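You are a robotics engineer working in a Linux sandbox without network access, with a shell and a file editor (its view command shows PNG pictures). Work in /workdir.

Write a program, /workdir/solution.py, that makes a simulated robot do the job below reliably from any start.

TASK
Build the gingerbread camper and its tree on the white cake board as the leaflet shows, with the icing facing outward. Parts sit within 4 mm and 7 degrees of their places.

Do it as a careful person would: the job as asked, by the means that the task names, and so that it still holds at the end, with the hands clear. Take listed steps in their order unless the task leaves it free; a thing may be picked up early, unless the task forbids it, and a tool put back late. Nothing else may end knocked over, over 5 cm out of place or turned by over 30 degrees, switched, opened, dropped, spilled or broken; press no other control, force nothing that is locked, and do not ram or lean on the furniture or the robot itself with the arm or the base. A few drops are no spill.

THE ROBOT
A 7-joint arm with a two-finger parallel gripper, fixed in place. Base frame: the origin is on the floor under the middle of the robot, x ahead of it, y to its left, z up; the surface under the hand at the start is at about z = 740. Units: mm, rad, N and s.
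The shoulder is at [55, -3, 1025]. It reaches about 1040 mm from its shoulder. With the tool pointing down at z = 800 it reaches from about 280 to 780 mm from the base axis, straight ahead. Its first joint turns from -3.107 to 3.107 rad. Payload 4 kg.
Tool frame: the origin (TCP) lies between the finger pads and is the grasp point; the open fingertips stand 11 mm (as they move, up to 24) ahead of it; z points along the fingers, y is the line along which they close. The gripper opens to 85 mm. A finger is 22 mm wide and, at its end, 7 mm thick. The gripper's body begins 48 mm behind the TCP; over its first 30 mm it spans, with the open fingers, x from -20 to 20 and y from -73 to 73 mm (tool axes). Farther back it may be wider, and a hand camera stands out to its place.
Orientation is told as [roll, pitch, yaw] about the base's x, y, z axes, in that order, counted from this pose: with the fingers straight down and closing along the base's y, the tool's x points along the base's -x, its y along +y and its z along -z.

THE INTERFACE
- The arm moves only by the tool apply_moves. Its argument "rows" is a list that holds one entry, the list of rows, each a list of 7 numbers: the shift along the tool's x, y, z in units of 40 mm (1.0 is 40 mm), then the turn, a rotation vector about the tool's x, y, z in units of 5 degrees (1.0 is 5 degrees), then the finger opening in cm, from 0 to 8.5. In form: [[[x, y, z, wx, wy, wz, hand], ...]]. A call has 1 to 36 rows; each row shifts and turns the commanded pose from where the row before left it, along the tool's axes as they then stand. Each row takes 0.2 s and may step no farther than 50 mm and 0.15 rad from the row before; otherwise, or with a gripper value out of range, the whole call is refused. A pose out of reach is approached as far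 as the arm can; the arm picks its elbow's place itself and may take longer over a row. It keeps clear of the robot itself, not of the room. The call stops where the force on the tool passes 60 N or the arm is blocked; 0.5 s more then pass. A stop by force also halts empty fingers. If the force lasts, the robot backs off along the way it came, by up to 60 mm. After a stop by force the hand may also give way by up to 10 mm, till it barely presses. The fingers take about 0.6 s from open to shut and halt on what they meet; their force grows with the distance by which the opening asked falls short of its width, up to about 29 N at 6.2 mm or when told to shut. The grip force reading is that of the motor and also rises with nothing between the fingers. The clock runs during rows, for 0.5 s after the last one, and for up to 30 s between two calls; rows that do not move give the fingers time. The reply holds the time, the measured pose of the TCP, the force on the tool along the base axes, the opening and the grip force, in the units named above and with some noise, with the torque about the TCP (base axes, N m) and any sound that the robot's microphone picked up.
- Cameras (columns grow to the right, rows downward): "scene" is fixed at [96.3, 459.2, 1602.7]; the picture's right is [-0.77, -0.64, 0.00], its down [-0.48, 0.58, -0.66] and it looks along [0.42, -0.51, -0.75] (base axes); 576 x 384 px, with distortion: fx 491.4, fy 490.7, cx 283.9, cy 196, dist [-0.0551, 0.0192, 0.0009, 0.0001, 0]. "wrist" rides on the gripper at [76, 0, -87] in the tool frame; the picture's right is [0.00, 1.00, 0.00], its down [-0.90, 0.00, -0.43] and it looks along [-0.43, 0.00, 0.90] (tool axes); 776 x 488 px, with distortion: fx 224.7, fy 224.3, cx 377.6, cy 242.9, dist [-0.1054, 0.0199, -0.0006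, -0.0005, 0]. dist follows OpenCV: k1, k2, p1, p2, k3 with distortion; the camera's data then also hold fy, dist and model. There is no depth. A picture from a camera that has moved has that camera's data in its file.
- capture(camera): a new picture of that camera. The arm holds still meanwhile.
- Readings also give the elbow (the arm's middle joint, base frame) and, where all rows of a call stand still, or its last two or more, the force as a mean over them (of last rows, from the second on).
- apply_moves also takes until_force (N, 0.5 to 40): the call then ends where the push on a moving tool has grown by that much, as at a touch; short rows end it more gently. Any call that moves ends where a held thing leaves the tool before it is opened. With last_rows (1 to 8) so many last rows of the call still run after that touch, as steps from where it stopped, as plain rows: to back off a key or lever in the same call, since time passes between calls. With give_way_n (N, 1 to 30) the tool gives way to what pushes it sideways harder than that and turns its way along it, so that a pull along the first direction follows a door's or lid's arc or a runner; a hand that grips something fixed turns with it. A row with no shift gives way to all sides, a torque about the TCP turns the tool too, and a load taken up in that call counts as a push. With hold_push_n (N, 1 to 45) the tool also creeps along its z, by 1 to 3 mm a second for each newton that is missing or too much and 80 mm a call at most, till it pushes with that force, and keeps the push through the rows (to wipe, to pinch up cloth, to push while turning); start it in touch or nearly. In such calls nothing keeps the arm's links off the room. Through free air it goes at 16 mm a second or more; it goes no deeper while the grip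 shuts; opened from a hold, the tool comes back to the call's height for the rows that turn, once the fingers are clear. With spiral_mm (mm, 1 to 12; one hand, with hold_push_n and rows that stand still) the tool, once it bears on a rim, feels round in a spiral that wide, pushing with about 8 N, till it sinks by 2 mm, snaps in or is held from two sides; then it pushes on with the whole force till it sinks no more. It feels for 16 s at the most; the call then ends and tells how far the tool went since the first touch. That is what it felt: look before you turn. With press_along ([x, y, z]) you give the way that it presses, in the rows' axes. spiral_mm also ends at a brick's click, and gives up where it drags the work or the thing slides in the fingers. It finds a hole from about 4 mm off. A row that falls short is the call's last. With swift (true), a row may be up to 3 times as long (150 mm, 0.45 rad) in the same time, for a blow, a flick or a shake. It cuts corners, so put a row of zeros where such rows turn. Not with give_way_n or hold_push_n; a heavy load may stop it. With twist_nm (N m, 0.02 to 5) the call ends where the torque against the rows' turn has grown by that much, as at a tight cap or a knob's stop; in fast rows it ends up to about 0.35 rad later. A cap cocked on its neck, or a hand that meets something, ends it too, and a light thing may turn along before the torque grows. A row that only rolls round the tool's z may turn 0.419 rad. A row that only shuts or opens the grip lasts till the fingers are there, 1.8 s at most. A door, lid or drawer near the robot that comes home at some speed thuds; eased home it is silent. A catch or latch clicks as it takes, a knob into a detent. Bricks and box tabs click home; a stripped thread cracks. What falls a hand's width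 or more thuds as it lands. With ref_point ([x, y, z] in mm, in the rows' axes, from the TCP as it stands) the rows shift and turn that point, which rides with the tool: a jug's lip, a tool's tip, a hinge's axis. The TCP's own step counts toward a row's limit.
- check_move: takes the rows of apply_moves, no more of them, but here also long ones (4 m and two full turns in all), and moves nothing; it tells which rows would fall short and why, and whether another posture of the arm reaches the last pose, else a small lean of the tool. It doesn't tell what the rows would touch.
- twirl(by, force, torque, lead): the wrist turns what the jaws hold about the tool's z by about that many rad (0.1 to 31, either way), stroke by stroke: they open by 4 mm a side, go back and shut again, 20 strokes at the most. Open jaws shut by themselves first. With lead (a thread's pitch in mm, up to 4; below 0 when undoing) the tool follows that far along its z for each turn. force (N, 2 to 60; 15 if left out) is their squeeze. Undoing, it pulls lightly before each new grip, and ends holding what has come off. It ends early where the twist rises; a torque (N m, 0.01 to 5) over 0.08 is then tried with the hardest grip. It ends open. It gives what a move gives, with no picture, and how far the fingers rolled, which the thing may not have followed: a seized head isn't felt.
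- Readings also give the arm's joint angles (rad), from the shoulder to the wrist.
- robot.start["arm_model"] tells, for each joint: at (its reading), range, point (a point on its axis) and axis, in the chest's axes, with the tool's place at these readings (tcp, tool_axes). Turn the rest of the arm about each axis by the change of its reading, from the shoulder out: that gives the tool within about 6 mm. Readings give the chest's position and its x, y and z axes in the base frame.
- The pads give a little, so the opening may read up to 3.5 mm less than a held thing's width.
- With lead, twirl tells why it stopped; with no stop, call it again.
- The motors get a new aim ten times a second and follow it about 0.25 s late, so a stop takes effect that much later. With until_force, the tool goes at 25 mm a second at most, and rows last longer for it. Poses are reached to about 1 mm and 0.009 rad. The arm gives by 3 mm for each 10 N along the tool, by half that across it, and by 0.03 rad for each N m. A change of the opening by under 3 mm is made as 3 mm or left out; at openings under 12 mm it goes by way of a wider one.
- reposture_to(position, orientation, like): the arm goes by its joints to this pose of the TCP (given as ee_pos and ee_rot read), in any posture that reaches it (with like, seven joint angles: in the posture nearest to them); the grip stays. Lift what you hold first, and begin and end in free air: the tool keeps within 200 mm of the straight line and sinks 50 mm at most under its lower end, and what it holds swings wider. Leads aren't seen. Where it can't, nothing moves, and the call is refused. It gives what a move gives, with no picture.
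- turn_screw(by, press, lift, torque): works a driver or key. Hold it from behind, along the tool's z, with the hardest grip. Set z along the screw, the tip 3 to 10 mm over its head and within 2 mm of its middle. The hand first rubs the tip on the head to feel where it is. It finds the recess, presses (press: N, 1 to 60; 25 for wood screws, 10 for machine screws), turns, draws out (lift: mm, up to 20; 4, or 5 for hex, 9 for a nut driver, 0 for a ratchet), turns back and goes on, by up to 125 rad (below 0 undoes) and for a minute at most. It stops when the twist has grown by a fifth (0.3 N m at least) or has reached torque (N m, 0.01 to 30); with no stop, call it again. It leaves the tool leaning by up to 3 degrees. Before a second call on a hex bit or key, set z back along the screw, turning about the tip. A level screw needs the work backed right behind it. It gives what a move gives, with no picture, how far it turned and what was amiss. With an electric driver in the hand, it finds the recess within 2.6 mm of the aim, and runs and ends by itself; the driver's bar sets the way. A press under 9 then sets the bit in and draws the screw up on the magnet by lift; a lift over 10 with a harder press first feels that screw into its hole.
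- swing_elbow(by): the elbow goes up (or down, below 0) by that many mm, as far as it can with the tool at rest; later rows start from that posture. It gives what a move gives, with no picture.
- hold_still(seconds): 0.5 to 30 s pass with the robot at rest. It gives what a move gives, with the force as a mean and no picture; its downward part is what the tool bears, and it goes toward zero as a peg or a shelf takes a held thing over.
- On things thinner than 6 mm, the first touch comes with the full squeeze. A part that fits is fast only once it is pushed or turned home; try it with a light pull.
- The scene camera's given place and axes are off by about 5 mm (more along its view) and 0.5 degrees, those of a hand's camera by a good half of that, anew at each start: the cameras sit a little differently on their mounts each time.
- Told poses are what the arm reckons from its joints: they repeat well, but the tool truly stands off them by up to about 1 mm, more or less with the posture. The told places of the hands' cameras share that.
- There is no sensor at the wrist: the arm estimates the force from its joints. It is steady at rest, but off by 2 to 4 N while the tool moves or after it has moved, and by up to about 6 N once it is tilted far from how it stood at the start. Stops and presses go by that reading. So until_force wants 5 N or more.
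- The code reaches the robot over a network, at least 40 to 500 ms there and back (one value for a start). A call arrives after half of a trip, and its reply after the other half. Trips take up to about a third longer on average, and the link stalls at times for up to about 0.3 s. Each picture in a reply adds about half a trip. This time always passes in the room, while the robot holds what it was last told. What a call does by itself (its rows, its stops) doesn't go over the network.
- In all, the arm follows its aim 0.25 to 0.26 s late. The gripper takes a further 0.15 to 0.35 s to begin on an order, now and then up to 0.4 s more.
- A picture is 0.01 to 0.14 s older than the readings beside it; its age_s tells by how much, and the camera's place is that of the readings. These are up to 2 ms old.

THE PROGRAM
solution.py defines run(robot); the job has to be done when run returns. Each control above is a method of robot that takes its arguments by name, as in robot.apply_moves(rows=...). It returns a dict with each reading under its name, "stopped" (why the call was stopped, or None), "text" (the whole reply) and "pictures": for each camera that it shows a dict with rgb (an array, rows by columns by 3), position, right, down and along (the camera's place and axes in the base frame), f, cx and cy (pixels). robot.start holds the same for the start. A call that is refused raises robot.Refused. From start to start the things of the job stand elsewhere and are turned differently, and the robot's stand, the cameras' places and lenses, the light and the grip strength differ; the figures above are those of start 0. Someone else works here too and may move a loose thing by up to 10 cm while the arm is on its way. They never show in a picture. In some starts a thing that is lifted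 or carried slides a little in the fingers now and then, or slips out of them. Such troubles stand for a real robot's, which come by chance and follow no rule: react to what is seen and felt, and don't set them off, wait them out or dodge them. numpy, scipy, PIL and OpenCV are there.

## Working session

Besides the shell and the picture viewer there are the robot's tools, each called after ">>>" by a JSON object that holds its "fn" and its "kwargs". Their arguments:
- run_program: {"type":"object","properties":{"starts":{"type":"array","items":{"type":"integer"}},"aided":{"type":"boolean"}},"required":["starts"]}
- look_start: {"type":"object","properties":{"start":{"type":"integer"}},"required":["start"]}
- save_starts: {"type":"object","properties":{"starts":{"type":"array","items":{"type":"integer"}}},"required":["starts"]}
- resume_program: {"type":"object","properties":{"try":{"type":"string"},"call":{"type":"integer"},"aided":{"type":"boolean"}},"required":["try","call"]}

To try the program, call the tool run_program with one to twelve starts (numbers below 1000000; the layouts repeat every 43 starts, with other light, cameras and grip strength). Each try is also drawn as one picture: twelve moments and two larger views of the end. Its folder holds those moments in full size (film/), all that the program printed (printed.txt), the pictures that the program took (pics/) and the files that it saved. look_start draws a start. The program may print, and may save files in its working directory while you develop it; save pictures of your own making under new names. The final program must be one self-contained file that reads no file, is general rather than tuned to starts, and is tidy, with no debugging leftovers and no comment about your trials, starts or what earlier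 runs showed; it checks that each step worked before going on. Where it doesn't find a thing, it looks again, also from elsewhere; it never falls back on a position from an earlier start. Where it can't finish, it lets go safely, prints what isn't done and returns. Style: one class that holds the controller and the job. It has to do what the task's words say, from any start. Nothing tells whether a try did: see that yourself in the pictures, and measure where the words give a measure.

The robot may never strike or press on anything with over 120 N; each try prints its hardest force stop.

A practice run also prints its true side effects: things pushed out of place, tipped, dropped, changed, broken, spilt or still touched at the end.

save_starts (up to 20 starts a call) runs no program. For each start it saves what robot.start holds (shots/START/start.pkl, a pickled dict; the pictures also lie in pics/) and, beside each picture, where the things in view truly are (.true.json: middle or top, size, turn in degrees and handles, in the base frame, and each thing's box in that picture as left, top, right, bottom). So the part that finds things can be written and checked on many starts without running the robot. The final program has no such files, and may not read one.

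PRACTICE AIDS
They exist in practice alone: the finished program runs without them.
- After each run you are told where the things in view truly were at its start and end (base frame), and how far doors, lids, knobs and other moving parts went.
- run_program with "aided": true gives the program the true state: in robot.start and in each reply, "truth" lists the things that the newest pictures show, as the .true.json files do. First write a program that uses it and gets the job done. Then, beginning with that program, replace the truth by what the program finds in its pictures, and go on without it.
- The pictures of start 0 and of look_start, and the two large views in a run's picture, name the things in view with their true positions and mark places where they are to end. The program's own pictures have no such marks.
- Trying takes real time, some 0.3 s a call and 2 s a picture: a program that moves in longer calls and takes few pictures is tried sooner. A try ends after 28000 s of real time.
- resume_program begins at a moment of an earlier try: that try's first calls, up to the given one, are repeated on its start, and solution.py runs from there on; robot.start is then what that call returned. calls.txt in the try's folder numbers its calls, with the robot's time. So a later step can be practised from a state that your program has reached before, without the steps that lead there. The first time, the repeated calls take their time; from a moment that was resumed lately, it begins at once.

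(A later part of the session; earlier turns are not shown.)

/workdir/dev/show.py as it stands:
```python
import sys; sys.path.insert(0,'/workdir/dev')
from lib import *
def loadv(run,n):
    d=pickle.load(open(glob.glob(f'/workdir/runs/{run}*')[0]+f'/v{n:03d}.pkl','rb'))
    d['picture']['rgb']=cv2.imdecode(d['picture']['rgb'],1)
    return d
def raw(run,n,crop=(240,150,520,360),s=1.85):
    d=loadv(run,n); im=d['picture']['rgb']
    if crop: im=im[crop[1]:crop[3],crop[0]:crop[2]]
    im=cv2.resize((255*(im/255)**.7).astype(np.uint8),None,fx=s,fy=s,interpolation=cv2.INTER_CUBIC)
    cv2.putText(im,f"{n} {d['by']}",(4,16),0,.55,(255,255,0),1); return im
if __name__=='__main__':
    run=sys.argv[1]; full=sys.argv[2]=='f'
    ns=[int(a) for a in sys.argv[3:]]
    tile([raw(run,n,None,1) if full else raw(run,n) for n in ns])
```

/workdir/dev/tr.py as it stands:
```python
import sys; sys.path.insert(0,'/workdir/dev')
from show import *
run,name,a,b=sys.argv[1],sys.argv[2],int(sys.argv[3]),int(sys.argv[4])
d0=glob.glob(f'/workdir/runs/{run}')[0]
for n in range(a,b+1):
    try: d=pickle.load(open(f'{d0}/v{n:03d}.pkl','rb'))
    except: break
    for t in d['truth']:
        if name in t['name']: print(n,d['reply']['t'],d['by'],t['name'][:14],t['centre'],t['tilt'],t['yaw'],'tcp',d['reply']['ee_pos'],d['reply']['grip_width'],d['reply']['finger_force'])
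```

>>> {"fn": "run_program", "kwargs": {"starts": [0,1,7,10,11,12,13,17], "aided": true}}

```text
start 0: the program ran to its end; ended at 504 s after 351 calls; force stops 0; side effects: none; picture: runs/025_start0/film.png
truly, at the start (base frame, mm): slotted cake board middle [482.0, -109.0, 751.0], turned -18.0 degrees; door side cookie middle [454.0, 194.0, 801.0], turned -72.0 degrees; window side cookie middle [525.0, 218.0, 801.0], turned 108.0 degrees; end wall cookie middle [581.0, 287.0, 793.0], turned -72.0 degrees; chocolate wheel cookie middle [365.0, -360.0, 771.0], turned -93.0 degrees; end wall cookie middle [611.0, 196.0, 793.0], turned -72.0 degrees; chocolate wheel cookie middle [360.0, -452.0, 771.0], turned -93.0 degrees; roof cookie middle [569.0, -335.0, 751.0], turned 179.0 degrees; red gumdrop middle [314.0, -458.0, 772.0], turned -93.0 degrees; green gumdrop middle [321.0, -349.0, 772.0], turned -93.0 degrees; yellow gumdrop middle [318.0, -404.0, 772.0], turned -93.0 degrees; forked tree cookie middle [420.0, -364.0, 792.0], turned -93.0 degrees; pointed tree cookie middle [415.0, -456.0, 796.0], turned -93.0 degrees; small cookie holder middle [373.0, -407.0, 751.0], turned -93.0 degrees
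truly, at the end (base frame, mm): slotted cake board middle [482.0, -109.0, 751.0], turned -18.0 degrees; door side cookie middle [436.0, -133.0, 801.0], turned -18.0 degrees; window side cookie middle [459.0, -63.0, 801.0], turned 162.0 degrees; chocolate wheel cookie middle [443.0, -41.0, 771.0], turned -18.0 degrees; end wall cookie middle [388.0, -79.0, 793.0], turned -108.0 degrees; roof cookie middle [449.0, -98.0, 855.0], turned -18.0 degrees; red gumdrop middle [401.0, -83.0, 861.0], turned -48.0 degrees; green gumdrop middle [490.0, -135.0, 861.0], turned -49.0 degrees; yellow gumdrop middle [503.0, -93.0, 861.0], turned -47.0 degrees; forked tree cookie middle [571.0, -138.0, 792.0], turned -18.0 degrees; pointed tree cookie middle [571.0, -138.0, 809.0], turned 72.0 degrees; small cookie holder middle [373.0, -407.0, 751.0], turned -93.0 degrees; leaflet middle [787.0, -144.0, 873.0], turned -89.0 degrees

start 1: the program ran to its end; ended at 511 s after 350 calls; force stops 0; side effects: none; picture: runs/025_start1/film.png
truly, at the start (base frame, mm): slotted cake board middle [344.0, -504.0, 751.0], turned -34.0 degrees; door side cookie middle [495.0, -235.0, 801.0], turned -134.0 degrees; window side cookie middle [549.0, -287.0, 801.0], turned 46.0 degrees; end wall cookie middle [636.0, -305.0, 793.0], turned -134.0 degrees; chocolate wheel cookie middle [139.0, -564.0, 771.0], turned -133.0 degrees; end wall cookie middle [570.0, -374.0, 793.0], turned -134.0 degrees; chocolate wheel cookie middle [77.0, -632.0, 771.0], turned -133.0 degrees; roof cookie middle [198.0, -800.0, 751.0], turned -152.0 degrees; red gumdrop middle [37.0, -608.0, 772.0], turned -133.0 degrees; green gumdrop middle [112.0, -527.0, 772.0], turned -133.0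 degrees; yellow gumdrop middle [75.0, -567.0, 772.0], turned -133.0 degrees; forked tree cookie middle [179.0, -602.0, 792.0], turned -133.0 degrees; pointed tree cookie middle [117.0, -669.0, 796.0], turned -133.0 degrees; large cookie holder middle [549.0, -287.0, 751.0], turned -134.0 degrees; camping bowl middle [711.0, -131.0, 764.0], turned -135.0 degrees; camping bowl middle [714.0, 14.0, 764.0], turned -135.0 degrees
truly, at the end (base frame, mm): slotted cake board middle [344.0, -504.0, 751.0], turned -34.0 degrees; door side cookie middle [293.0, -515.0, 801.0], turned -34.0 degrees; window side cookie middle [335.0, -453.0, 801.0], turned 146.0 degrees; end wall cookie middle [262.0, -449.0, 793.0], turned -125.0 degrees; chocolate wheel cookie middle [266.0, -514.0, 771.0], turned 146.0 degrees; roof cookie middle [314.0, -484.0, 855.0], turned -34.0 degrees; red gumdrop middle [273.0, -456.0, 861.0], turned -93.0 degrees; green gumdrop middle [344.0, -531.0, 861.0], turned -125.0 degrees; yellow gumdrop middle [368.0, -495.0, 861.0], turned -93.0 degrees; forked tree cookie middle [421.0, -557.0, 792.0], turned -35.0 degrees; pointed tree cookie middle [421.0, -557.0, 809.0], turned -124.0 degrees; small cookie holder middle [115.0, -605.0, 751.0], turned -133.0 degrees; leaflet middle [577.0, -721.0, 873.0], turned -141.0 degrees; large cookie holder middle [549.0, -287.0, 751.0], turned -134.0 degrees

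start 7: the program ran to its end; ended at 581 s after 406 calls; force stops 0; side effects: none; picture: runs/025_start7/film.png
truly, at the start (base frame, mm): slotted cake board middle [405.0, -488.0, 751.0], turned 49.0 degrees; door side cookie middle [555.0, -206.0, 801.0], turned -127.0 degrees; window side cookie middle [615.0, -251.0, 801.0], turned 53.0 degrees; end wall cookie middle [704.0, -258.0, 793.0], turned -127.0 degrees; chocolate wheel cookie middle [103.0, -519.0, 771.0], turned -123.0 degrees; end wall cookie middle [646.0, -335.0, 793.0], turned -127.0 degrees; chocolate wheel cookie middle [53.0, -596.0, 771.0], turned -123.0 degrees; roof cookie middle [206.0, -742.0, 751.0], turned 131.0 degrees; red gumdrop middle [10.0, -580.0, 772.0], turned -123.0 degrees; green gumdrop middle [70.0, -487.0, 772.0], turned -123.0 degrees; yellow gumdrop middle [40.0, -533.0, 772.0], turned -123.0 degrees; forked tree cookie middle [149.0, -549.0, 792.0], turned -123.0 degrees; pointed tree cookie middle [99.0, -626.0, 796.0], turned -123.0 degrees; large cookie holder middle [615.0, -251.0, 751.0], turned -127.0 degrees; camping bowl middle [711.0, -60.0, 764.0], turned -135.0 degrees
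truly, at the end (base frame, mm): slotted cake board middle [405.0, -488.0, 751.0], turned 49.0 degrees; door side cookie middle [409.0, -540.0, 801.0], turned 49.0 degrees; window side cookie middle [353.0, -491.0, 801.0], turned -131.0 degrees; chocolate wheel cookie middle [326.0, -498.0, 771.0], turned -131.0 degrees; end wall cookie middle [340.0, -563.0, 793.0], turned -41.0 degrees; roof cookie middle [380.0, -517.0, 855.0], turned 49.0 degrees; red gumdrop middle [347.0, -555.0, 861.0], turned -101.0 degrees; green gumdrop middle [430.0, -494.0, 861.0], turned -70.0 degrees; yellow gumdrop middle [397.0, -465.0, 861.0], turned -69.0 degrees; forked tree cookie middle [466.0, -419.0, 792.0], turned -131.0 degrees; pointed tree cookie middle [466.0, -419.0, 809.0], turned -41.0 degrees; leaflet middle [663.0, -598.0, 873.0], turned -129.0 degrees; small cookie holder middle [87.0, -563.0, 751.0], turned -123.0 degrees; large cookie holder middle [615.0, -251.0, 751.0], turned -127.0 degrees

start 10: the program ran to its end; ended at 475 s after 349 calls; force stops 0; side effects: none; picture: runs/025_start10/film.png
truly, at the start (base frame, mm): slotted cake board middle [239.0, -461.0, 751.0], turned -51.0 degrees; door side cookie middle [372.0, -181.0, 801.0], turned -143.0 degrees; window side cookie middle [417.0, -241.0, 801.0], turned 37.0 degrees; end wall cookie middle [501.0, -271.0, 793.0], turned -143.0 degrees; chocolate wheel cookie middle [37.0, -532.0, 771.0], turned -124.0 degrees; end wall cookie middle [425.0, -330.0, 793.0], turned -143.0 degrees; chocolate wheel cookie middle [-14.0, -609.0, 771.0], turned -124.0 degrees; roof cookie middle [147.0, -740.0, 751.0], turned -140.0 degrees; red gumdrop middle [-56.0, -591.0,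 772.0], turned -124.0 degrees; green gumdrop middle [5.0, -500.0, 772.0], turned -124.0 degrees; yellow gumdrop middle [-26.0, -546.0, 772.0], turned -124.0 degrees; forked tree cookie middle [83.0, -563.0, 792.0], turned -124.0 degrees; pointed tree cookie middle [32.0, -640.0, 796.0], turned -124.0 degrees; small cookie holder middle [20.0, -576.0, 751.0], turned -124.0 degrees
truly, at the end (base frame, mm): slotted cake board middle [239.0, -461.0, 751.0], turned -51.0 degrees; door side cookie middle [186.0, -455.0, 801.0], turned -51.0 degrees; window side cookie middle [243.0, -408.0, 801.0], turned 129.0 degrees; chocolate wheel cookie middle [241.0, -381.0, 771.0], turned 129.0 degrees; end wall cookie middle [176.0, -384.0, 793.0], turned -141.0 degrees; chocolate wheel cookie middle [160.0, -448.0, 771.0], turned 129.0 degrees; roof cookie middle [215.0, -431.0, 855.0], turned -50.0 degrees; red gumdrop middle [183.0, -393.0, 861.0], turned -110.0 degrees; green gumdrop middle [230.0, -484.0, 861.0], turned -109.0 degrees; yellow gumdrop middle [264.0, -455.0, 861.0], turned -110.0 degrees; forked tree cookie middle [297.0, -532.0, 792.0], turned -51.0 degrees; pointed tree cookie middle [297.0, -533.0, 809.0], turned -141.0 degrees; small cookie holder middle [20.0, -576.0, 751.0], turned -124.0 degrees; leaflet middle [497.0, -622.0, 873.0], turned -130.0 degrees; large cookie holder middle [417.0, -241.0, 751.0], turned -143.0 degrees

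start 11: the program ran to its end; ended at 519 s after 343 calls; force stops 0; side effects: none; picture: runs/025_start11/film.png
truly, at the start (base frame, mm): slotted cake board middle [295.0, -442.0, 751.0], turned 121.0 degrees; door side cookie middle [428.0, -181.0, 801.0], turned -110.0 degrees; window side cookie middle [499.0, -207.0, 801.0], turned 70.0 degrees; end wall cookie middle [586.0, -187.0, 793.0], turned -110.0 degrees; chocolate wheel cookie middle [83.0, -540.0, 771.0], turned -119.0 degrees; end wall cookie middle [553.0, -278.0, 793.0], turned -110.0 degrees; chocolate wheel cookie middle [38.0, -621.0, 771.0], turned -119.0 degrees; roof cookie middle [222.0, -725.0, 751.0], turned 43.0 degrees; red gumdrop middle [-5.0, -607.0, 772.0], turned -119.0 degrees; green gumdrop middle [48.0, -510.0, 772.0], turned -119.0 degrees; yellow gumdrop middle [21.0, -559.0, 772.0], turned -119.0 degrees; forked tree cookie middle [131.0, -567.0, 792.0], turned -119.0 degrees; pointed tree cookie middle [87.0, -647.0, 796.0], turned -119.0 degrees; small cookie holder middle [69.0, -585.0, 751.0], turned -119.0 degrees
truly, at the end (base frame, mm): slotted cake board middle [295.0, -442.0, 751.0], turned 121.0 degrees; door side cookie middle [346.0, -455.0, 801.0], turned 121.0 degrees; window side cookie middle [282.0, -493.0, 801.0], turned -59.0 degrees; end wall cookie middle [282.0, -421.0, 793.0], turned -149.0 degrees; chocolate wheel cookie middle [370.0, -466.0, 771.0], turned -59.0 degrees; roof cookie middle [314.0, -474.0, 855.0], turned 121.0 degrees; red gumdrop middle [340.0, -518.0, 861.0], turned -88.0 degrees; green gumdrop middle [307.0, -421.0, 861.0], turned -88.0 degrees; yellow gumdrop middle [270.0, -443.0, 861.0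], turned -89.0 degrees; forked tree cookie middle [246.0, -363.0, 792.0], turned -59.0 degrees; pointed tree cookie middle [246.0, -363.0, 809.0], turned -148.0 degrees; small cookie holder middle [69.0, -585.0, 751.0], turned -119.0 degrees; leaflet middle [610.0, -642.0, 873.0], turned -139.0 degrees; large cookie holder middle [499.0, -207.0, 751.0], turned -110.0 degrees

start 12: the program ran to its end; ended at 434 s after 276 calls; force stops 0; side effects: gb drop yellow is still touched; picture: runs/025_start12/film.png
truly, at the start (base frame, mm): slotted cake board middle [296.0, -442.0, 751.0], turned 128.0 degrees; door side cookie middle [478.0, -114.0, 801.0], turned -125.0 degrees; window side cookie middle [539.0, -157.0, 801.0], turned 55.0 degrees; end wall cookie middle [628.0, -162.0, 793.0], turned -125.0 degrees; chocolate wheel cookie middle [138.0, -550.0, 771.0], turned -147.0 degrees; end wall cookie middle [572.0, -240.0, 793.0], turned -125.0 degrees; chocolate wheel cookie middle [61.0, -601.0, 771.0], turned -147.0 degrees; roof cookie middle [246.0, -731.0, 751.0], turned -135.0 degrees; red gumdrop middle [29.0, -568.0, 772.0], turned -147.0 degrees; green gumdrop middle [121.0, -508.0, 772.0], turned -147.0 degrees; yellow gumdrop middle [75.0, -538.0, 772.0], turned -147.0 degrees; forked tree cookie middle [168.0, -596.0, 792.0], turned -147.0 degrees; pointed tree cookie middle [91.0, -647.0, 796.0], turned -147.0 degrees; small cookie holder middle [105.0, -584.0, 751.0], turned -147.0 degrees
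truly, at the end (base frame, mm): slotted cake board middle [296.0, -442.0, 751.0], turned 128.0 degrees; door side cookie middle [395.0, -396.0, 759.0], turned 137.0 degrees; window side cookie middle [290.0, -494.0, 801.0], turned -52.0 degrees; chocolate wheel cookie middle [291.0, -521.0, 771.0], turned 128.0 degrees; chocolate wheel cookie middle [360.0, -466.0, 767.0], turned 127.0 degrees; roof cookie middle [319.0, -471.0, 852.0], turned 128.0 degrees; red gumdrop middle [29.0, -568.0, 772.0], turned -147.0 degrees; green gumdrop middle [121.0, -508.0, 772.0], turned -147.0 degrees; yellow gumdrop middle [244.0, -470.0, 932.0], turned -33.0 degrees; forked tree cookie middle [168.0, -596.0, 792.0], turned -147.0 degrees; pointed tree cookie middle [91.0, -647.0, 796.0], turned -147.0 degrees; small cookie holder middle [105.0, -584.0, 751.0], turned -147.0 degrees; leaflet middle [592.0, -578.0, 873.0], turned -124.0 degrees
Not done: the yellow gumdrop could not be seated

start 13: the program ran to its end; ended at 566 s after 374 calls; force stops 0; side effects: none; picture: runs/025_start13/film.png
truly, at the start (base frame, mm): slotted cake board middle [322.0, -493.0, 751.0], turned 139.0 degrees; door side cookie middle [522.0, -187.0, 801.0], turned -161.0 degrees; window side cookie middle [546.0, -258.0, 801.0], turned 19.0 degrees; end wall cookie middle [615.0, -314.0, 793.0], turned -161.0 degrees; chocolate wheel cookie middle [124.0, -604.0, 771.0], turned -100.0 degrees; end wall cookie middle [524.0, -345.0, 793.0], turned -161.0 degrees; chocolate wheel cookie middle [108.0, -695.0, 771.0], turned -100.0 degrees; roof cookie middle [274.0, -832.0, 751.0], turned -23.0 degrees; red gumdrop middle [62.0, -696.0, 772.0], turned -100.0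 degrees; green gumdrop middle [81.0, -587.0, 772.0], turned -100.0 degrees; yellow gumdrop middle [72.0, -641.0, 772.0], turned -100.0 degrees; forked tree cookie middle [178.0, -614.0, 792.0], turned -100.0 degrees; pointed tree cookie middle [162.0, -704.0, 796.0], turned -100.0 degrees; large cookie holder middle [546.0, -258.0, 751.0], turned -161.0 degrees
truly, at the end (base frame, mm): slotted cake board middle [322.0, -493.0, 751.0], turned 139.0 degrees; door side cookie middle [374.0, -490.0, 801.0], turned 139.0 degrees; window side cookie middle [325.0, -545.0, 801.0], turned -41.0 degrees; end wall cookie middle [303.0, -477.0, 793.0], turned -131.0 degrees; chocolate wheel cookie middle [331.0, -571.0, 771.0], turned 139.0 degrees; roof cookie middle [349.0, -517.0, 855.0], turned 139.0 degrees; red gumdrop middle [387.0, -551.0, 861.0], turned -71.0 degrees; green gumdrop middle [326.0, -468.0, 861.0], turned -71.0 degrees; yellow gumdrop middle [297.0, -501.0, 861.0], turned -71.0 degrees; forked tree cookie middle [252.0, -431.0, 792.0], turned -41.0 degrees; pointed tree cookie middle [251.0, -431.0, 809.0], turned -131.0 degrees; small cookie holder middle [126.0, -651.0, 751.0], turned -100.0 degrees; leaflet middle [647.0, -656.0, 873.0], turned -119.0 degrees; large cookie holder middle [546.0, -258.0, 751.0], turned -161.0 degrees

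start 17: the program ran to its end; ended at 556 s after 387 calls; force stops 0; side effects: none; picture: runs/025_start17/film.png
truly, at the start (base frame, mm): slotted cake board middle [435.0, -393.0, 751.0], turned -29.0 degrees; door side cookie middle [609.0, -222.0, 801.0], turned -124.0 degrees; window side cookie middle [671.0, -264.0, 801.0], turned 56.0 degrees; end wall cookie middle [760.0, -266.0, 793.0], turned -124.0 degrees; chocolate wheel cookie middle [212.0, -517.0, 771.0], turned -145.0 degrees; end wall cookie middle [706.0, -346.0, 793.0], turned -124.0 degrees; chocolate wheel cookie middle [136.0, -569.0, 771.0], turned -145.0 degrees; roof cookie middle [363.0, -644.0, 751.0], turned 67.0 degrees; red gumdrop middle [103.0, -537.0, 772.0], turned -145.0 degrees; green gumdrop middle [194.0, -475.0, 772.0], turned -145.0 degrees; yellow gumdrop middle [148.0, -506.0, 772.0], turned -145.0 degrees; forked tree cookie middle [243.0, -562.0, 792.0], turned -145.0 degrees; pointed tree cookie middle [167.0, -614.0, 796.0], turned -145.0 degrees; small cookie holder middle [180.0, -551.0, 751.0], turned -145.0 degrees
truly, at the end (base frame, mm): slotted cake board middle [435.0, -393.0, 751.0], turned -29.0 degrees; door side cookie middle [384.0, -408.0, 801.0], turned -29.0 degrees; window side cookie middle [420.0, -343.0, 801.0], turned 151.0 degrees; chocolate wheel cookie middle [408.0, -319.0, 771.0], turned 151.0 degrees; roof cookie middle [400.0, -375.0, 855.0], turned -29.0 degrees; red gumdrop middle [356.0, -351.0, 861.0], turned -119.0 degrees; green gumdrop middle [433.0, -419.0, 861.0], turned -118.0 degrees; yellow gumdrop middle [457.0, -384.0, 862.0], turned -151.0 degrees; forked tree cookie middle [516.0,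 -437.0, 792.0], turned -29.0 degrees; pointed tree cookie middle [516.0, -437.0, 809.0], turned -119.0 degrees; small cookie holder middle [180.0, -551.0, 751.0], turned -145.0 degrees; leaflet middle [606.0, -668.0, 873.0], turned -135.0 degrees; large cookie holder middle [671.0, -264.0, 751.0], turned -124.0 degrees
```

```bash
cd /workdir; python3 dev/judge.py '025_*'
```

```text
025_start0 OK worst 2.7 closings 26 maxF 4.5 views 106
025_start1 OK worst 2.2 closings 21 maxF 5.7 views 106
025_start7 OK worst 1.6 closings 50 maxF 3.8 views 106
     [] lag [-1.  -3.  -0.3 -0.   0.1  0. ] [] [-1.679, 0.682, -0.019, 1.173, 0.012, 1.286, 1.672]
025_start10 OK worst 2.3 closings 22 maxF 6.6 views 106
025_start11 OK worst 1.5 closings 23 maxF 6.6 views 106
025_start12 BAD wheel off 17 yaw 1 tilt 0; door side off 82 yaw 9 tilt 108; roof off 3 yaw 0 tilt 6; yellow off 80 yaw 0 tilt 0; green off 224 yaw 0 tilt 0; red gum off 338 yaw 0 tilt 0; forked off 238 yaw 85 tilt 0; pointed off 315 yaw 5 tilt 0 worst 337.6 closings 15 maxF 7.6 views 93
     [] lag [-0.1  0.1  3.3  0.4  0.3  0.1] [] [-1.616, 0.756, -0.052, 1.045, 0.031, 1.347, 1.655]
     [door side] lag [ 0.6  0.3 -3.5 -0.1  0.1 -0. ] [] [-0.958, 0.698, 0.063, 1.452, -0.047, 0.99, 0.126]
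     [door side] lag [ 1.  -2.7 -1.7  0.3  0.6 -0.1] [] [-0.963, 0.702, 0.061, 1.463, -0.052, 0.976, 0.129]
     [door side] lag [-0.3 -0.1  2.9  0.2 -0.4  0.4] [] [-0.962, 0.663, 0.07, 1.407, -0.051, 1.08, 0.126]
     [yellow gumdrop] GAVE UP the yellow gumdrop could not be seated
     in-hand: [(24, 'second wheel', [7.3, -0.1, -10.7], 62), (55, 'door side', [-1.7, -0.7, -3.0], 0), (56, 'door side', [-1.5, -0.1, -23.2], 1)]
025_start13 OK worst 1.3 closings 25 maxF 7.0 views 114
025_start17 BAD yellow off 4 yaw 0 tilt 69 worst 4.1 closings 32 maxF 7.3 views 110
     [yellow gumdrop] PICK FAILED
     [yellow gumdrop] PICK FAILED
     [yellow gumdrop] lag [ 0.8 -0.1 -3.1 -0.2  0.2 -0. ] [] [-0.922, 0.73, -0.278, 1.356, 0.213, 1.082, -0.412]
     [yellow gumdrop] lag [ 1.5  0.2 -5.1  0.   0.4 -0. ] [] [-0.927, 0.73, -0.279, 1.361, 0.208, 1.077, -0.407]
     [yellow gumdrop] lag [-0.5 -0.4  4.7  0.1 -0.3 -0. ] [] [-0.923, 0.7, -0.279, 1.316, 0.192, 1.157, -0.394]
     [green gumdrop] lag [-0.2 -0.8  3.2 -0.1 -0.1  0. ] [] [-1.386, 0.695, -0.138, 1.641, 0.122, 0.819, -0.297]
     in-hand: [(72, 'yellow gumdrop', [0.8, -0.6, 4.8], 45), (73, 'yellow gumdrop', [0.9, 0.4, 5.0], 45), (74, 'yellow gumdrop', [0.8, -0.1, 5.1], 45), (75, 'yellow gumdrop', [0.6, -0.3, 4.7], 48), (76, 'yellow gumdrop', [0.0, -0.5, -3.6], 45)]
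```

```bash
cd /workdir; sed -n '/STEP second/,/STEP rear/p' runs/025_start12/log.txt | cut -c1-170; python3 dev/tr.py 025_start12 wheel 19 26 | grep -v "\[291\|\[290"; echo; sed -n '/STEP yellow/,/STEP green/p' runs/025_start17/log.txt | cut -c1-170;  python3 dev/tr.py 025_start17 yellow 64 78; python3 dev/show.py 025_start12 c 20 22 23 24 25 55; cp tmp/a.png tmp/b.png; python3 dev/show.py 025_start17 c 70 71 72 73 76 77
```

```text
STEP second wheel 96.1
   plan second wheel: cost 0.4 heading 90 pitch 0 lean 0 goal 0 stretch -130 -177
   v18 fit small holder: [-0.16  0.07 -0.01] +-[0.07 0.06 0.06] share 0.84 n 509 colour 0.85 area 42303
   v18 fit second wheel: [0.02 0.19] +-[0.15 0.13] share 0.93 n 168 colour 0.68 area 1851
   v19 fit second wheel: [0.34 0.34] +-[0.13 0.2 ] share 0.67 n 57 colour 0.52 area 986
   grip asked 43.55 gap 43.9 force 1.0 [-0.8, 0.6, 0.3]
   grip asked 42.85 gap 43.9 force 3.2 [-0.7, 0.6, 0.3]
   closed 43.9 3.2 [-0.7, 0.6, 0.3] [-0.14 -0.2  -0.31  0.23  0.29 -0.04]
   v20 fit second wheel: [-0.23 -0.01 -0.81 -0.5 ] +-[1.48 0.17 1.09 2.27] share 0.78 n 62 colour 0.33 area 1394
   lifted 43.9 3.6 [0.1, -0.2, -3.3]
   v21 fit second wheel: [-3.33  0.07  1.57 -0.08] +-[0.54 0.12 0.65 0.65] share 0.71 n 121 colour 0.63 area 4375
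   v22 fit cake board: [-0.12 -0.11 -0.03] +-[0.06 0.04 0.03] share 0.88 n 622 colour 0.95 area 111670
   v22 fit second wheel: [-3.54  0.07  1.66 -0.46] +-[0.52 0.12 0.63 0.63] share 0.74 n 120 colour 0.72 area 4332
   v23 fit cake board: [-0.14  0.16 -0.01] +-[0.06 0.04 0.04] share 0.84 n 500 colour 0.94 area 142253
   v23 fit second wheel: [-3.57  0.04  1.77 -0.03] +-[0.53 0.12 0.65 0.64] share 0.72 n 113 colour 0.71 area 4351
   v24 fit second wheel: [-2.58  0.07 -0.02 -2.96] +-[1.44 0.38 1.85 1.66] share 0.22 n 32 colour 0.52 area 3668
   seated [ 0.28  1.99 -1.2 ] [-0.5, -2.2, 2.5] 43.6 2.9
   v25 fit second wheel: [ 0.57 -0.63 -2.99 -0.94 -0.02 -0.14] +-[0.39 1.19 1.81 1.99 2.79 1.55] share 0.18 n 42 colour 0.57 area 1659
STEP rear wall 137.2
19 106.9 pick chocolate whee [61.0, -601.0, 771.0] 90 -147.0 tcp [62.5, -600.8, 785.9] 58.3 0.1
20 111.7 pick chocolate whee [62.0, -600.0, 771.0] 90 -147.0 tcp [62.4, -600.9, 786.3] 43.9 3.2
21 114.2 pick chocolate whee [62.0, -600.0, 789.0] 90 -147.0 tcp [62.4, -600.9, 804.2] 43.9 3.6
22 122.0 place chocolate whee [375.0, -455.0, 809.0] 90 128.0 tcp [374.6, -455.9, 824.0] 43.9 3.5
23 123.5 place chocolate whee [376.0, -455.0, 789.0] 90 128.0 tcp [375.1, -456.2, 804.1] 43.9 3.9
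24 133.3 place chocolate whee [369.0, -459.0, 780.0] 62 128.0 tcp [374.8, -454.4, 785.1] 43.6 2.9
25 137.2 place chocolate whee [360.0, -466.0, 767.0] 0 128.0 tcp [374.9, -454.4, 835.6] 57.6 0.1
26 145.3 pick chocolate whee [360.0, -466.0, 767.0] 0 128.0 tcp [573.1, -239.4, 882.3] 21.6 0.1

STEP yellow gumdrop 331.4
   plan yellow gumdrop: cost 0.1 heading 60 pitch 0 lean 0 goal 9 stretch -215 -161
   v66 fit small holder: [ 0.32 -0.29 -0.06] +-[0.07 0.06 0.06] share 0.65 n 284 colour 0.86 area 57474
   v66 fit yellow gumdrop: [-0.23  0.24] +-[0.57 0.41] share 0.22 n 13 colour 0.49 area 552
   v67 fit small holder: [-0.34  0.1  -0.02] +-[0.09 0.1  0.08] share 0.76 n 417 colour 0.85 area 25209
   v67 fit small holder: [-0.01 -0.01  0.  ] +-[0.1  0.1  0.09] share 0.76 n 397 colour 0.85 area 25214
   v67 fit yellow gumdrop: [-1. -1.] +-[0.79 0.73] share 0.11 n 6 colour 0.45 area 234
   v67 fit yellow gumdrop: [-2.96 -0.09] +-[0.51 0.5 ] share 0.30 n 21 colour 0.89 area 315
   PICK FAILED
   plan yellow gumdrop: cost 0.1 heading 300 pitch 0 lean 0 goal 1 stretch -195 -161
   v68 fit small holder: [0.15 0.13 0.01] +-[0.08 0.06 0.06] share 0.72 n 333 colour 0.87 area 43028
   v68 fit yellow gumdrop: [ 2.25 -1.54] +-[0.41 0.38] share 0.36 n 21 colour 0.88 area 556
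   v69 fit yellow gumdrop: [ 0.7  -0.45] +-[0.3  0.34] share 0.35 n 23 colour 0.75 area 893
   grip asked 15.85 gap 15.6 force 0.0 [-2.2, -1.9, -0.4]
   grip asked 15.48 gap 15.6 force 0.0 [-2.1, -2.0, -0.2]
   grip asked 15.38 gap 15.6 force 0.0 [-2.5, -2.0, -0.5]
   grip asked 15.30 gap 15.6 force 0.1 [-2.2, -2.2, -0.5]
   grip asked 15.25 gap 15.6 force 0.1 [-2.2, -2.1, -0.6]
   grip asked 15.25 gap 15.6 force 0.0 [-2.2, -2.0, -0.6]
   PICK FAILED
   plan yellow gumdrop: cost 0.1 heading 300 pitch 0 lean 0 goal 1 stretch -193 -161
   v70 fit small holder: [ 0.1  -0.13  0.01] +-[0.08 0.06 0.06] share 0.73 n 345 colour 0.88 area 42347
   v70 fit yellow gumdrop: [0.97 0.56] +-[0.49 0.39] share 0.27 n 19 colour 0.84 area 566
   v71 fit yellow gumdrop: [-0.87 -0.48] +-[0.37 0.31] share 0.27 n 20 colour 0.78 area 901
   grip asked 15.85 gap 15.6 force 0.5 [-1.8, 0.1, 0.1]
   grip asked 15.48 gap 15.6 force 0.0 [-1.9, 0.0, 0.3]
   grip asked 15.38 gap 15.6 force 0.1 [-1.9, 0.0, 0.1]
   grip asked 15.30 gap 15.6 force 0.0 [-1.9, -0.2, 0.0]
   grip asked 15.25 gap 15.6 force 2.0 [-1.9, 0.1, 0.0]
   closed 15.6 2.0 [-1.9, 0.1, 0.0] [ 0.14  0.72  0.09 -0.11  0.23  0.1 ]
   v72 fit yellow gumdrop: [0.85 0.04 0.28 0.94] +-[1.57 0.42 2.55 2.95] share 0.26 n 7 colour 0.65 area 854
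   lifted 15.6 2.2 [-2.7, 0.9, -0.3]
   v73 fit yellow gumdrop: [-1.77  0.1  -1.65  0.77] +-[1.7  0.42 2.4  3.  ] share 0.25 n 11 colour 0.59 area 878
   v74 fit cake board: [-0.68 -0.32  0.06] +-[0.08 0.06 0.05] share 0.78 n 755 colour 0.84 area 35453
   v74 fit roof: [-0.02 -0.45 -0.05] +-[0.09 0.08 0.1 ] share 0.82 n 399 colour 0.75 area 11301
   v74 fit yellow gumdrop: [-0.03  0.05 -0.03  0.74] +-[1.53 0.36 2.37 3.02] share 0.45 n 13 colour 0.61 area 858
   v75 fit cake board: [-0.32 -0.03 -0.05] +-[0.07 0.05 0.04] share 0.77 n 738 colour 0.83 area 41219
   v75 fit roof: [-0.09 -0.24  0.05] +-[0.08 0.09 0.1 ] share 0.79 n 374 colour 0.72 area 12140
   v75 fit yellow gumdrop: [-0.11  0.01  0.26 -0.63] +-[1.55 0.37 2.49 2.5 ] share 0.44 n 12 colour 0.61 area 844
   lag [ 0.8 -0.1 -3.1 -0.2  0.2 -0. ] [] [-0.922, 0.73, -0.278, 1.356, 0.213, 1.082, -0.412]
   lag [ 1.5  0.2 -5.1  0.   0.4 -0. ] [] [-0.927, 0.73, -0.279, 1.361, 0.208, 1.077, -0.407]
   v76 fit yellow gumdrop: [-0.96  0.05 -0.78 -0.48] +-[1.76 0.28 2.17 3.74] share 0.35 n 14 colour 0.66 area 844
   seated [-0.88  0.74 -1.4 ] [-3.1, 1.9, 6.9] 16.8 6.6
   lag [-0.5 -0.4  4.7  0.1 -0.3 -0. ] [] [-0.923, 0.7, -0.279, 1.316, 0.192, 1.157, -0.394]
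   v77 fit yellow gumdrop: [ 2.19  1.85  0.72 -0.7  -0.64  0.01] +-[0.66 1.47 2.58 2.48 2.17 2.74] share 0.40 n 23 colour 0.88 area 588
STEP green gumdrop 406.3
64 328.0 place yellow gumdrop [148.0, -506.0, 772.0] 0 -145.0 tcp [400.9, -375.5, 876.8] 26.0 6.8
65 331.4 place yellow gumdrop [148.0, -506.0, 772.0] 0 -145.0 tcp [402.0, -375.2, 912.6] 39.6 0.1
66 335.4 pick yellow gumdrop [198.0, -506.0, 772.0] 0 -144.0 tcp [147.7, -506.6, 827.7] 30.8 0.1
67 340.3 locate yellow gumdrop [220.0, -512.0, 767.0] 51 -146.0 tcp [88.1, -516.0, 933.7] 30.8 0.1
68 345.1 pick yellow gumdrop [220.0, -512.0, 767.0] 51 -146.0 tcp [215.0, -512.9, 827.2] 30.8 0.0
69 348.6 pick yellow gumdrop [220.0, -512.0, 767.0] 51 -146.0 tcp [216.5, -513.6, 792.5] 30.8 0.0
70 366.3 pick yellow gumdrop [217.0, -514.0, 767.0] 45 -147.0 tcp [216.5, -513.3, 827.1] 30.8 0.1
71 372.2 pick yellow gumdrop [217.0, -514.0, 767.0] 45 -147.0 tcp [217.3, -513.4, 792.3] 30.8 0.1
72 385.7 pick yellow gumdrop [218.0, -514.0, 767.0] 45 -147.0 tcp [217.1, -513.6, 792.2] 15.6 2.0
73 388.0 pick yellow gumdrop [217.0, -515.0, 785.0] 45 -147.0 tcp [216.9, -514.0, 810.4] 15.6 2.2
74 392.2 place yellow gumdrop [457.0, -381.0, 884.0] 45 -145.0 tcp [456.6, -380.4, 909.5] 15.6 2.4
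75 393.6 place yellow gumdrop [455.0, -381.0, 864.0] 48 -145.0 tcp [454.6, -380.7, 889.1] 15.6 2.1
76 402.5 place yellow gumdrop [454.0, -380.0, 863.0] 45 -152.0 tcp [453.7, -380.4, 879.8] 16.8 6.6
77 406.3 place yellow gumdrop [458.0, -384.0, 862.0] 69 -151.0 tcp [454.7, -380.5, 911.5] 31.3 0.0
78 410.8 pick yellow gumdrop [458.0, -384.0, 862.0] 69 -151.0 tcp [193.5, -475.3, 824.1] 31.3 0.0
```

View /workdir/tmp/b.png

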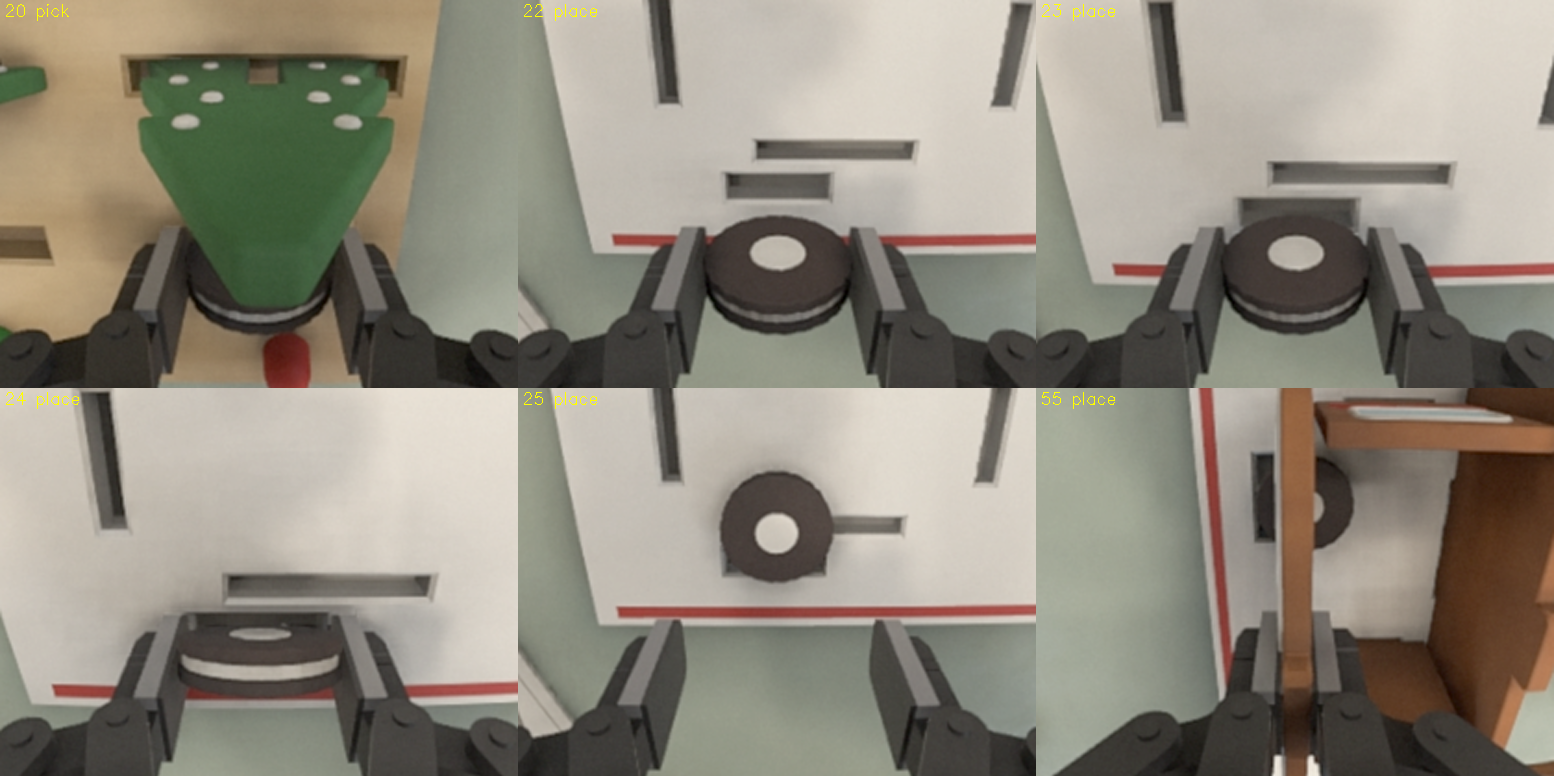

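View /workdir/tmp/a.png

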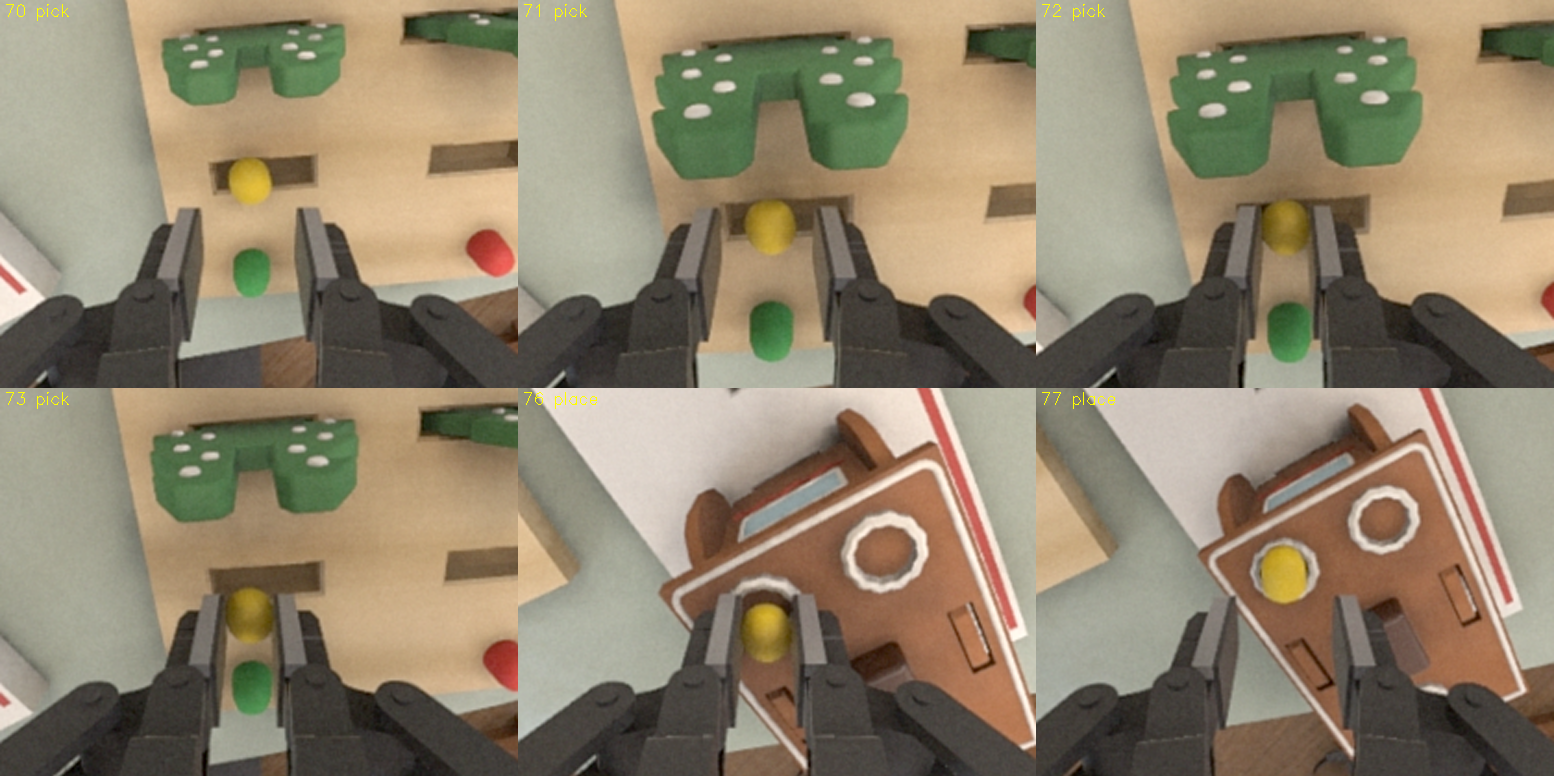

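```bash
cd /workdir; for s in 0 1 7 10 11 12 13 17; do echo "== $s" $(grep calibration runs/025_start$s/log.txt | cut -c12-); for w in first second; do sed -n "/STEP $w/,/seated/p" runs/025_start$s/log.txt | grep -A30 lifted | grep "wheel:" | head -3 | sed -E 's/.*wheel: (\[[^]]*\]).*/\1/' | tr '\n' ' '; sed -n "/STEP $w/,/seated/p" runs/025_start$s/log.txt | grep seated | cut -c1-40;  done; done
```

```text
== 0 [-1.05 2.8 -6.11 0.05 0.09 0.04 -4.14 -2.06 0.04] [0.21 0.23 0.12 0.06 0.05 0.04 0.05 0.03 0.04] 0.9976705490848585
[-2.44 -0.24  1.83 -0.42] [-2.23 -0.25  1.64 -1.58] [-2.86 -0.27  2.48 -0.32]    seated [ 0.33 -0.43  0.2 ] [-0.7, -0.
[-1.27 -0.25  1.61 -0.17] [-1.48 -0.26  1.68 -1.41] [-1.63 -0.24  2.04 -0.33]    seated [ 0.01  0.01 -0.2 ] [-0.1, -0.
== 1 [ 0.33 -5.03 5.77 0. -0.05 0.15 5.01 3.9 -0.09] [0.19 0.2 0.09 0.05 0.04 0.04 0.04 0.03 0.04] 0.9996657754010695
[-2.35  0.3   1.81 -0.3 ] [-3.31  0.35  2.54 -0.37] [-2.99  0.29  2.42  0.56]    seated [-0.11 -0.04 -0.  ] [-0.1, -0.
[-2.73  0.29  2.08  0.93] [-3.17  0.33  2.46  0.45] [-2.43  0.33  1.77 -0.05]    seated [ 0.74 -0.54 -0.2 ] [-0.4, -1.
== 7 [-2.41 -1.23 1.83 0.14 0.18 -0.21 1.95 1.98 0.24] [0.17 0.2 0.1 0.05 0.04 0.04 0.04 0.03 0.04] 0.9940139674093781
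[-2.02  0.88  0.82 -1.33] [-2.75  0.9   1.59 -1.01] [-2.69  0.88  1.59 -0.27]    seated [-0.44 -0.41 -0.  ] [0.1, -0.4
[-2.83  0.9   1.89  0.69] [-3.17  0.9   2.24  0.54] [0.08 0.61 0.5  5.35]    seated [-0.39  0.16  0.  ] [0.0, 0.3,
== 10 [-0.65 1.01 -2.58 -0.12 -0.03 0.28 -0.74 -1.03 -0.42] [0.19 0.2 0.1 0.05 0.04 0.04 0.04 0.03 0.04] 0.9986837775584074
[-1.13  0.33  1.31 -0.78] [-1.86  0.36  2.12 -0.03] [-1.84  0.37  2.26  0.79]    seated [ 0.16 -0.04 -0.3 ] [-0.6, 0.3
[-1.6   0.36  2.37  0.59] [-1.77  0.32  2.65  0.83] [-1.67  0.36  2.5   0.66]    seated [ 0.36 -0.    0.2 ] [0.6, -0.3
== 11 [ 0.28 -2.91 1.81 -0.02 -0.08 0.19 0.47 -0.85 -0.2 ] [0.19 0.21 0.09 0.05 0.04 0.04 0.04 0.03 0.04] 0.9990023279015631
[-1.63 -0.28  2.42  1.16] [-1.83 -0.28  2.49  0.16] [-1.51 -0.3   2.31  1.25]    seated [-0.22 -0.18 -0.1 ] [-1.1, -0.
[-1.61 -0.29  2.28  1.41] [-1.94 -0.39  2.36  0.3 ] [-1.72 -0.4   2.17  0.52]    seated [-0.03 -0.16  0.1 ] [0.6, -0.4
== 12 [-0.39 -2.72 1.83 -0.14 -0.44 0.07 1.29 -0.59 -0.38] [0.19 0.22 0.09 0.05 0.04 0.04 0.04 0.03 0.04] 0.9993388429752066
[-2.86  0.02  1.57  0.19] [-3.14  0.04  1.81 -0.02] [-3.07  0.05  1.8   0.23]    seated [ 0.21 -0.07 -0.1 ] [-1.3, 1.1
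[-3.33  0.07  1.57 -0.08] [-3.54  0.07  1.66 -0.46] [-3.57  0.04  1.77 -0.03]    seated [ 0.28  1.99 -1.2 ] [-0.5, -2.
== 13 [ 1.16 -0.51 -0.8 0.02 -0.18 -0.15 -0.16 -0.97 0.04] [0.2 0.22 0.1 0.05 0.04 0.04 0.04 0.03 0.04] 0.9990291262135922
[-1.02  0.67  2.55  1.14] [-2.06  0.73  3.44  0.02] [-1.18  0.7   2.62 -0.03]    seated [ 0.05  0.44 -0.  ] [0.9, -0.1
[-1.26  0.72  3.    1.53] [-2.15  0.72  3.48  0.05] [-1.43  0.71  2.81  0.28]    seated [ 0.7  -0.82 -0.2 ] [-0.1, 2.3
== 17 [ 1.78 2.14 -4.82 0.13 0.24 0.04 1.02 -1.75 0.02] [0.19 0.2 0.1 0.05 0.04 0.04 0.04 0.03 0.04] 0.9986880944571991
[-0.68  0.09  1.53 -0.13] [-1.56  0.    2.46  0.09] [-1.24  0.01  2.21  0.54]    seated [-0.68 -0.02 -0.2 ] [-2.3, -1.
[-0.89  0.06  1.51 -0.62] [-1.44  0.03  2.17 -0.34] [-0.87  0.03  1.55 -0.75]    seated [ 0.48 -0.1   0.7 ] [-0.9, 3.3
```

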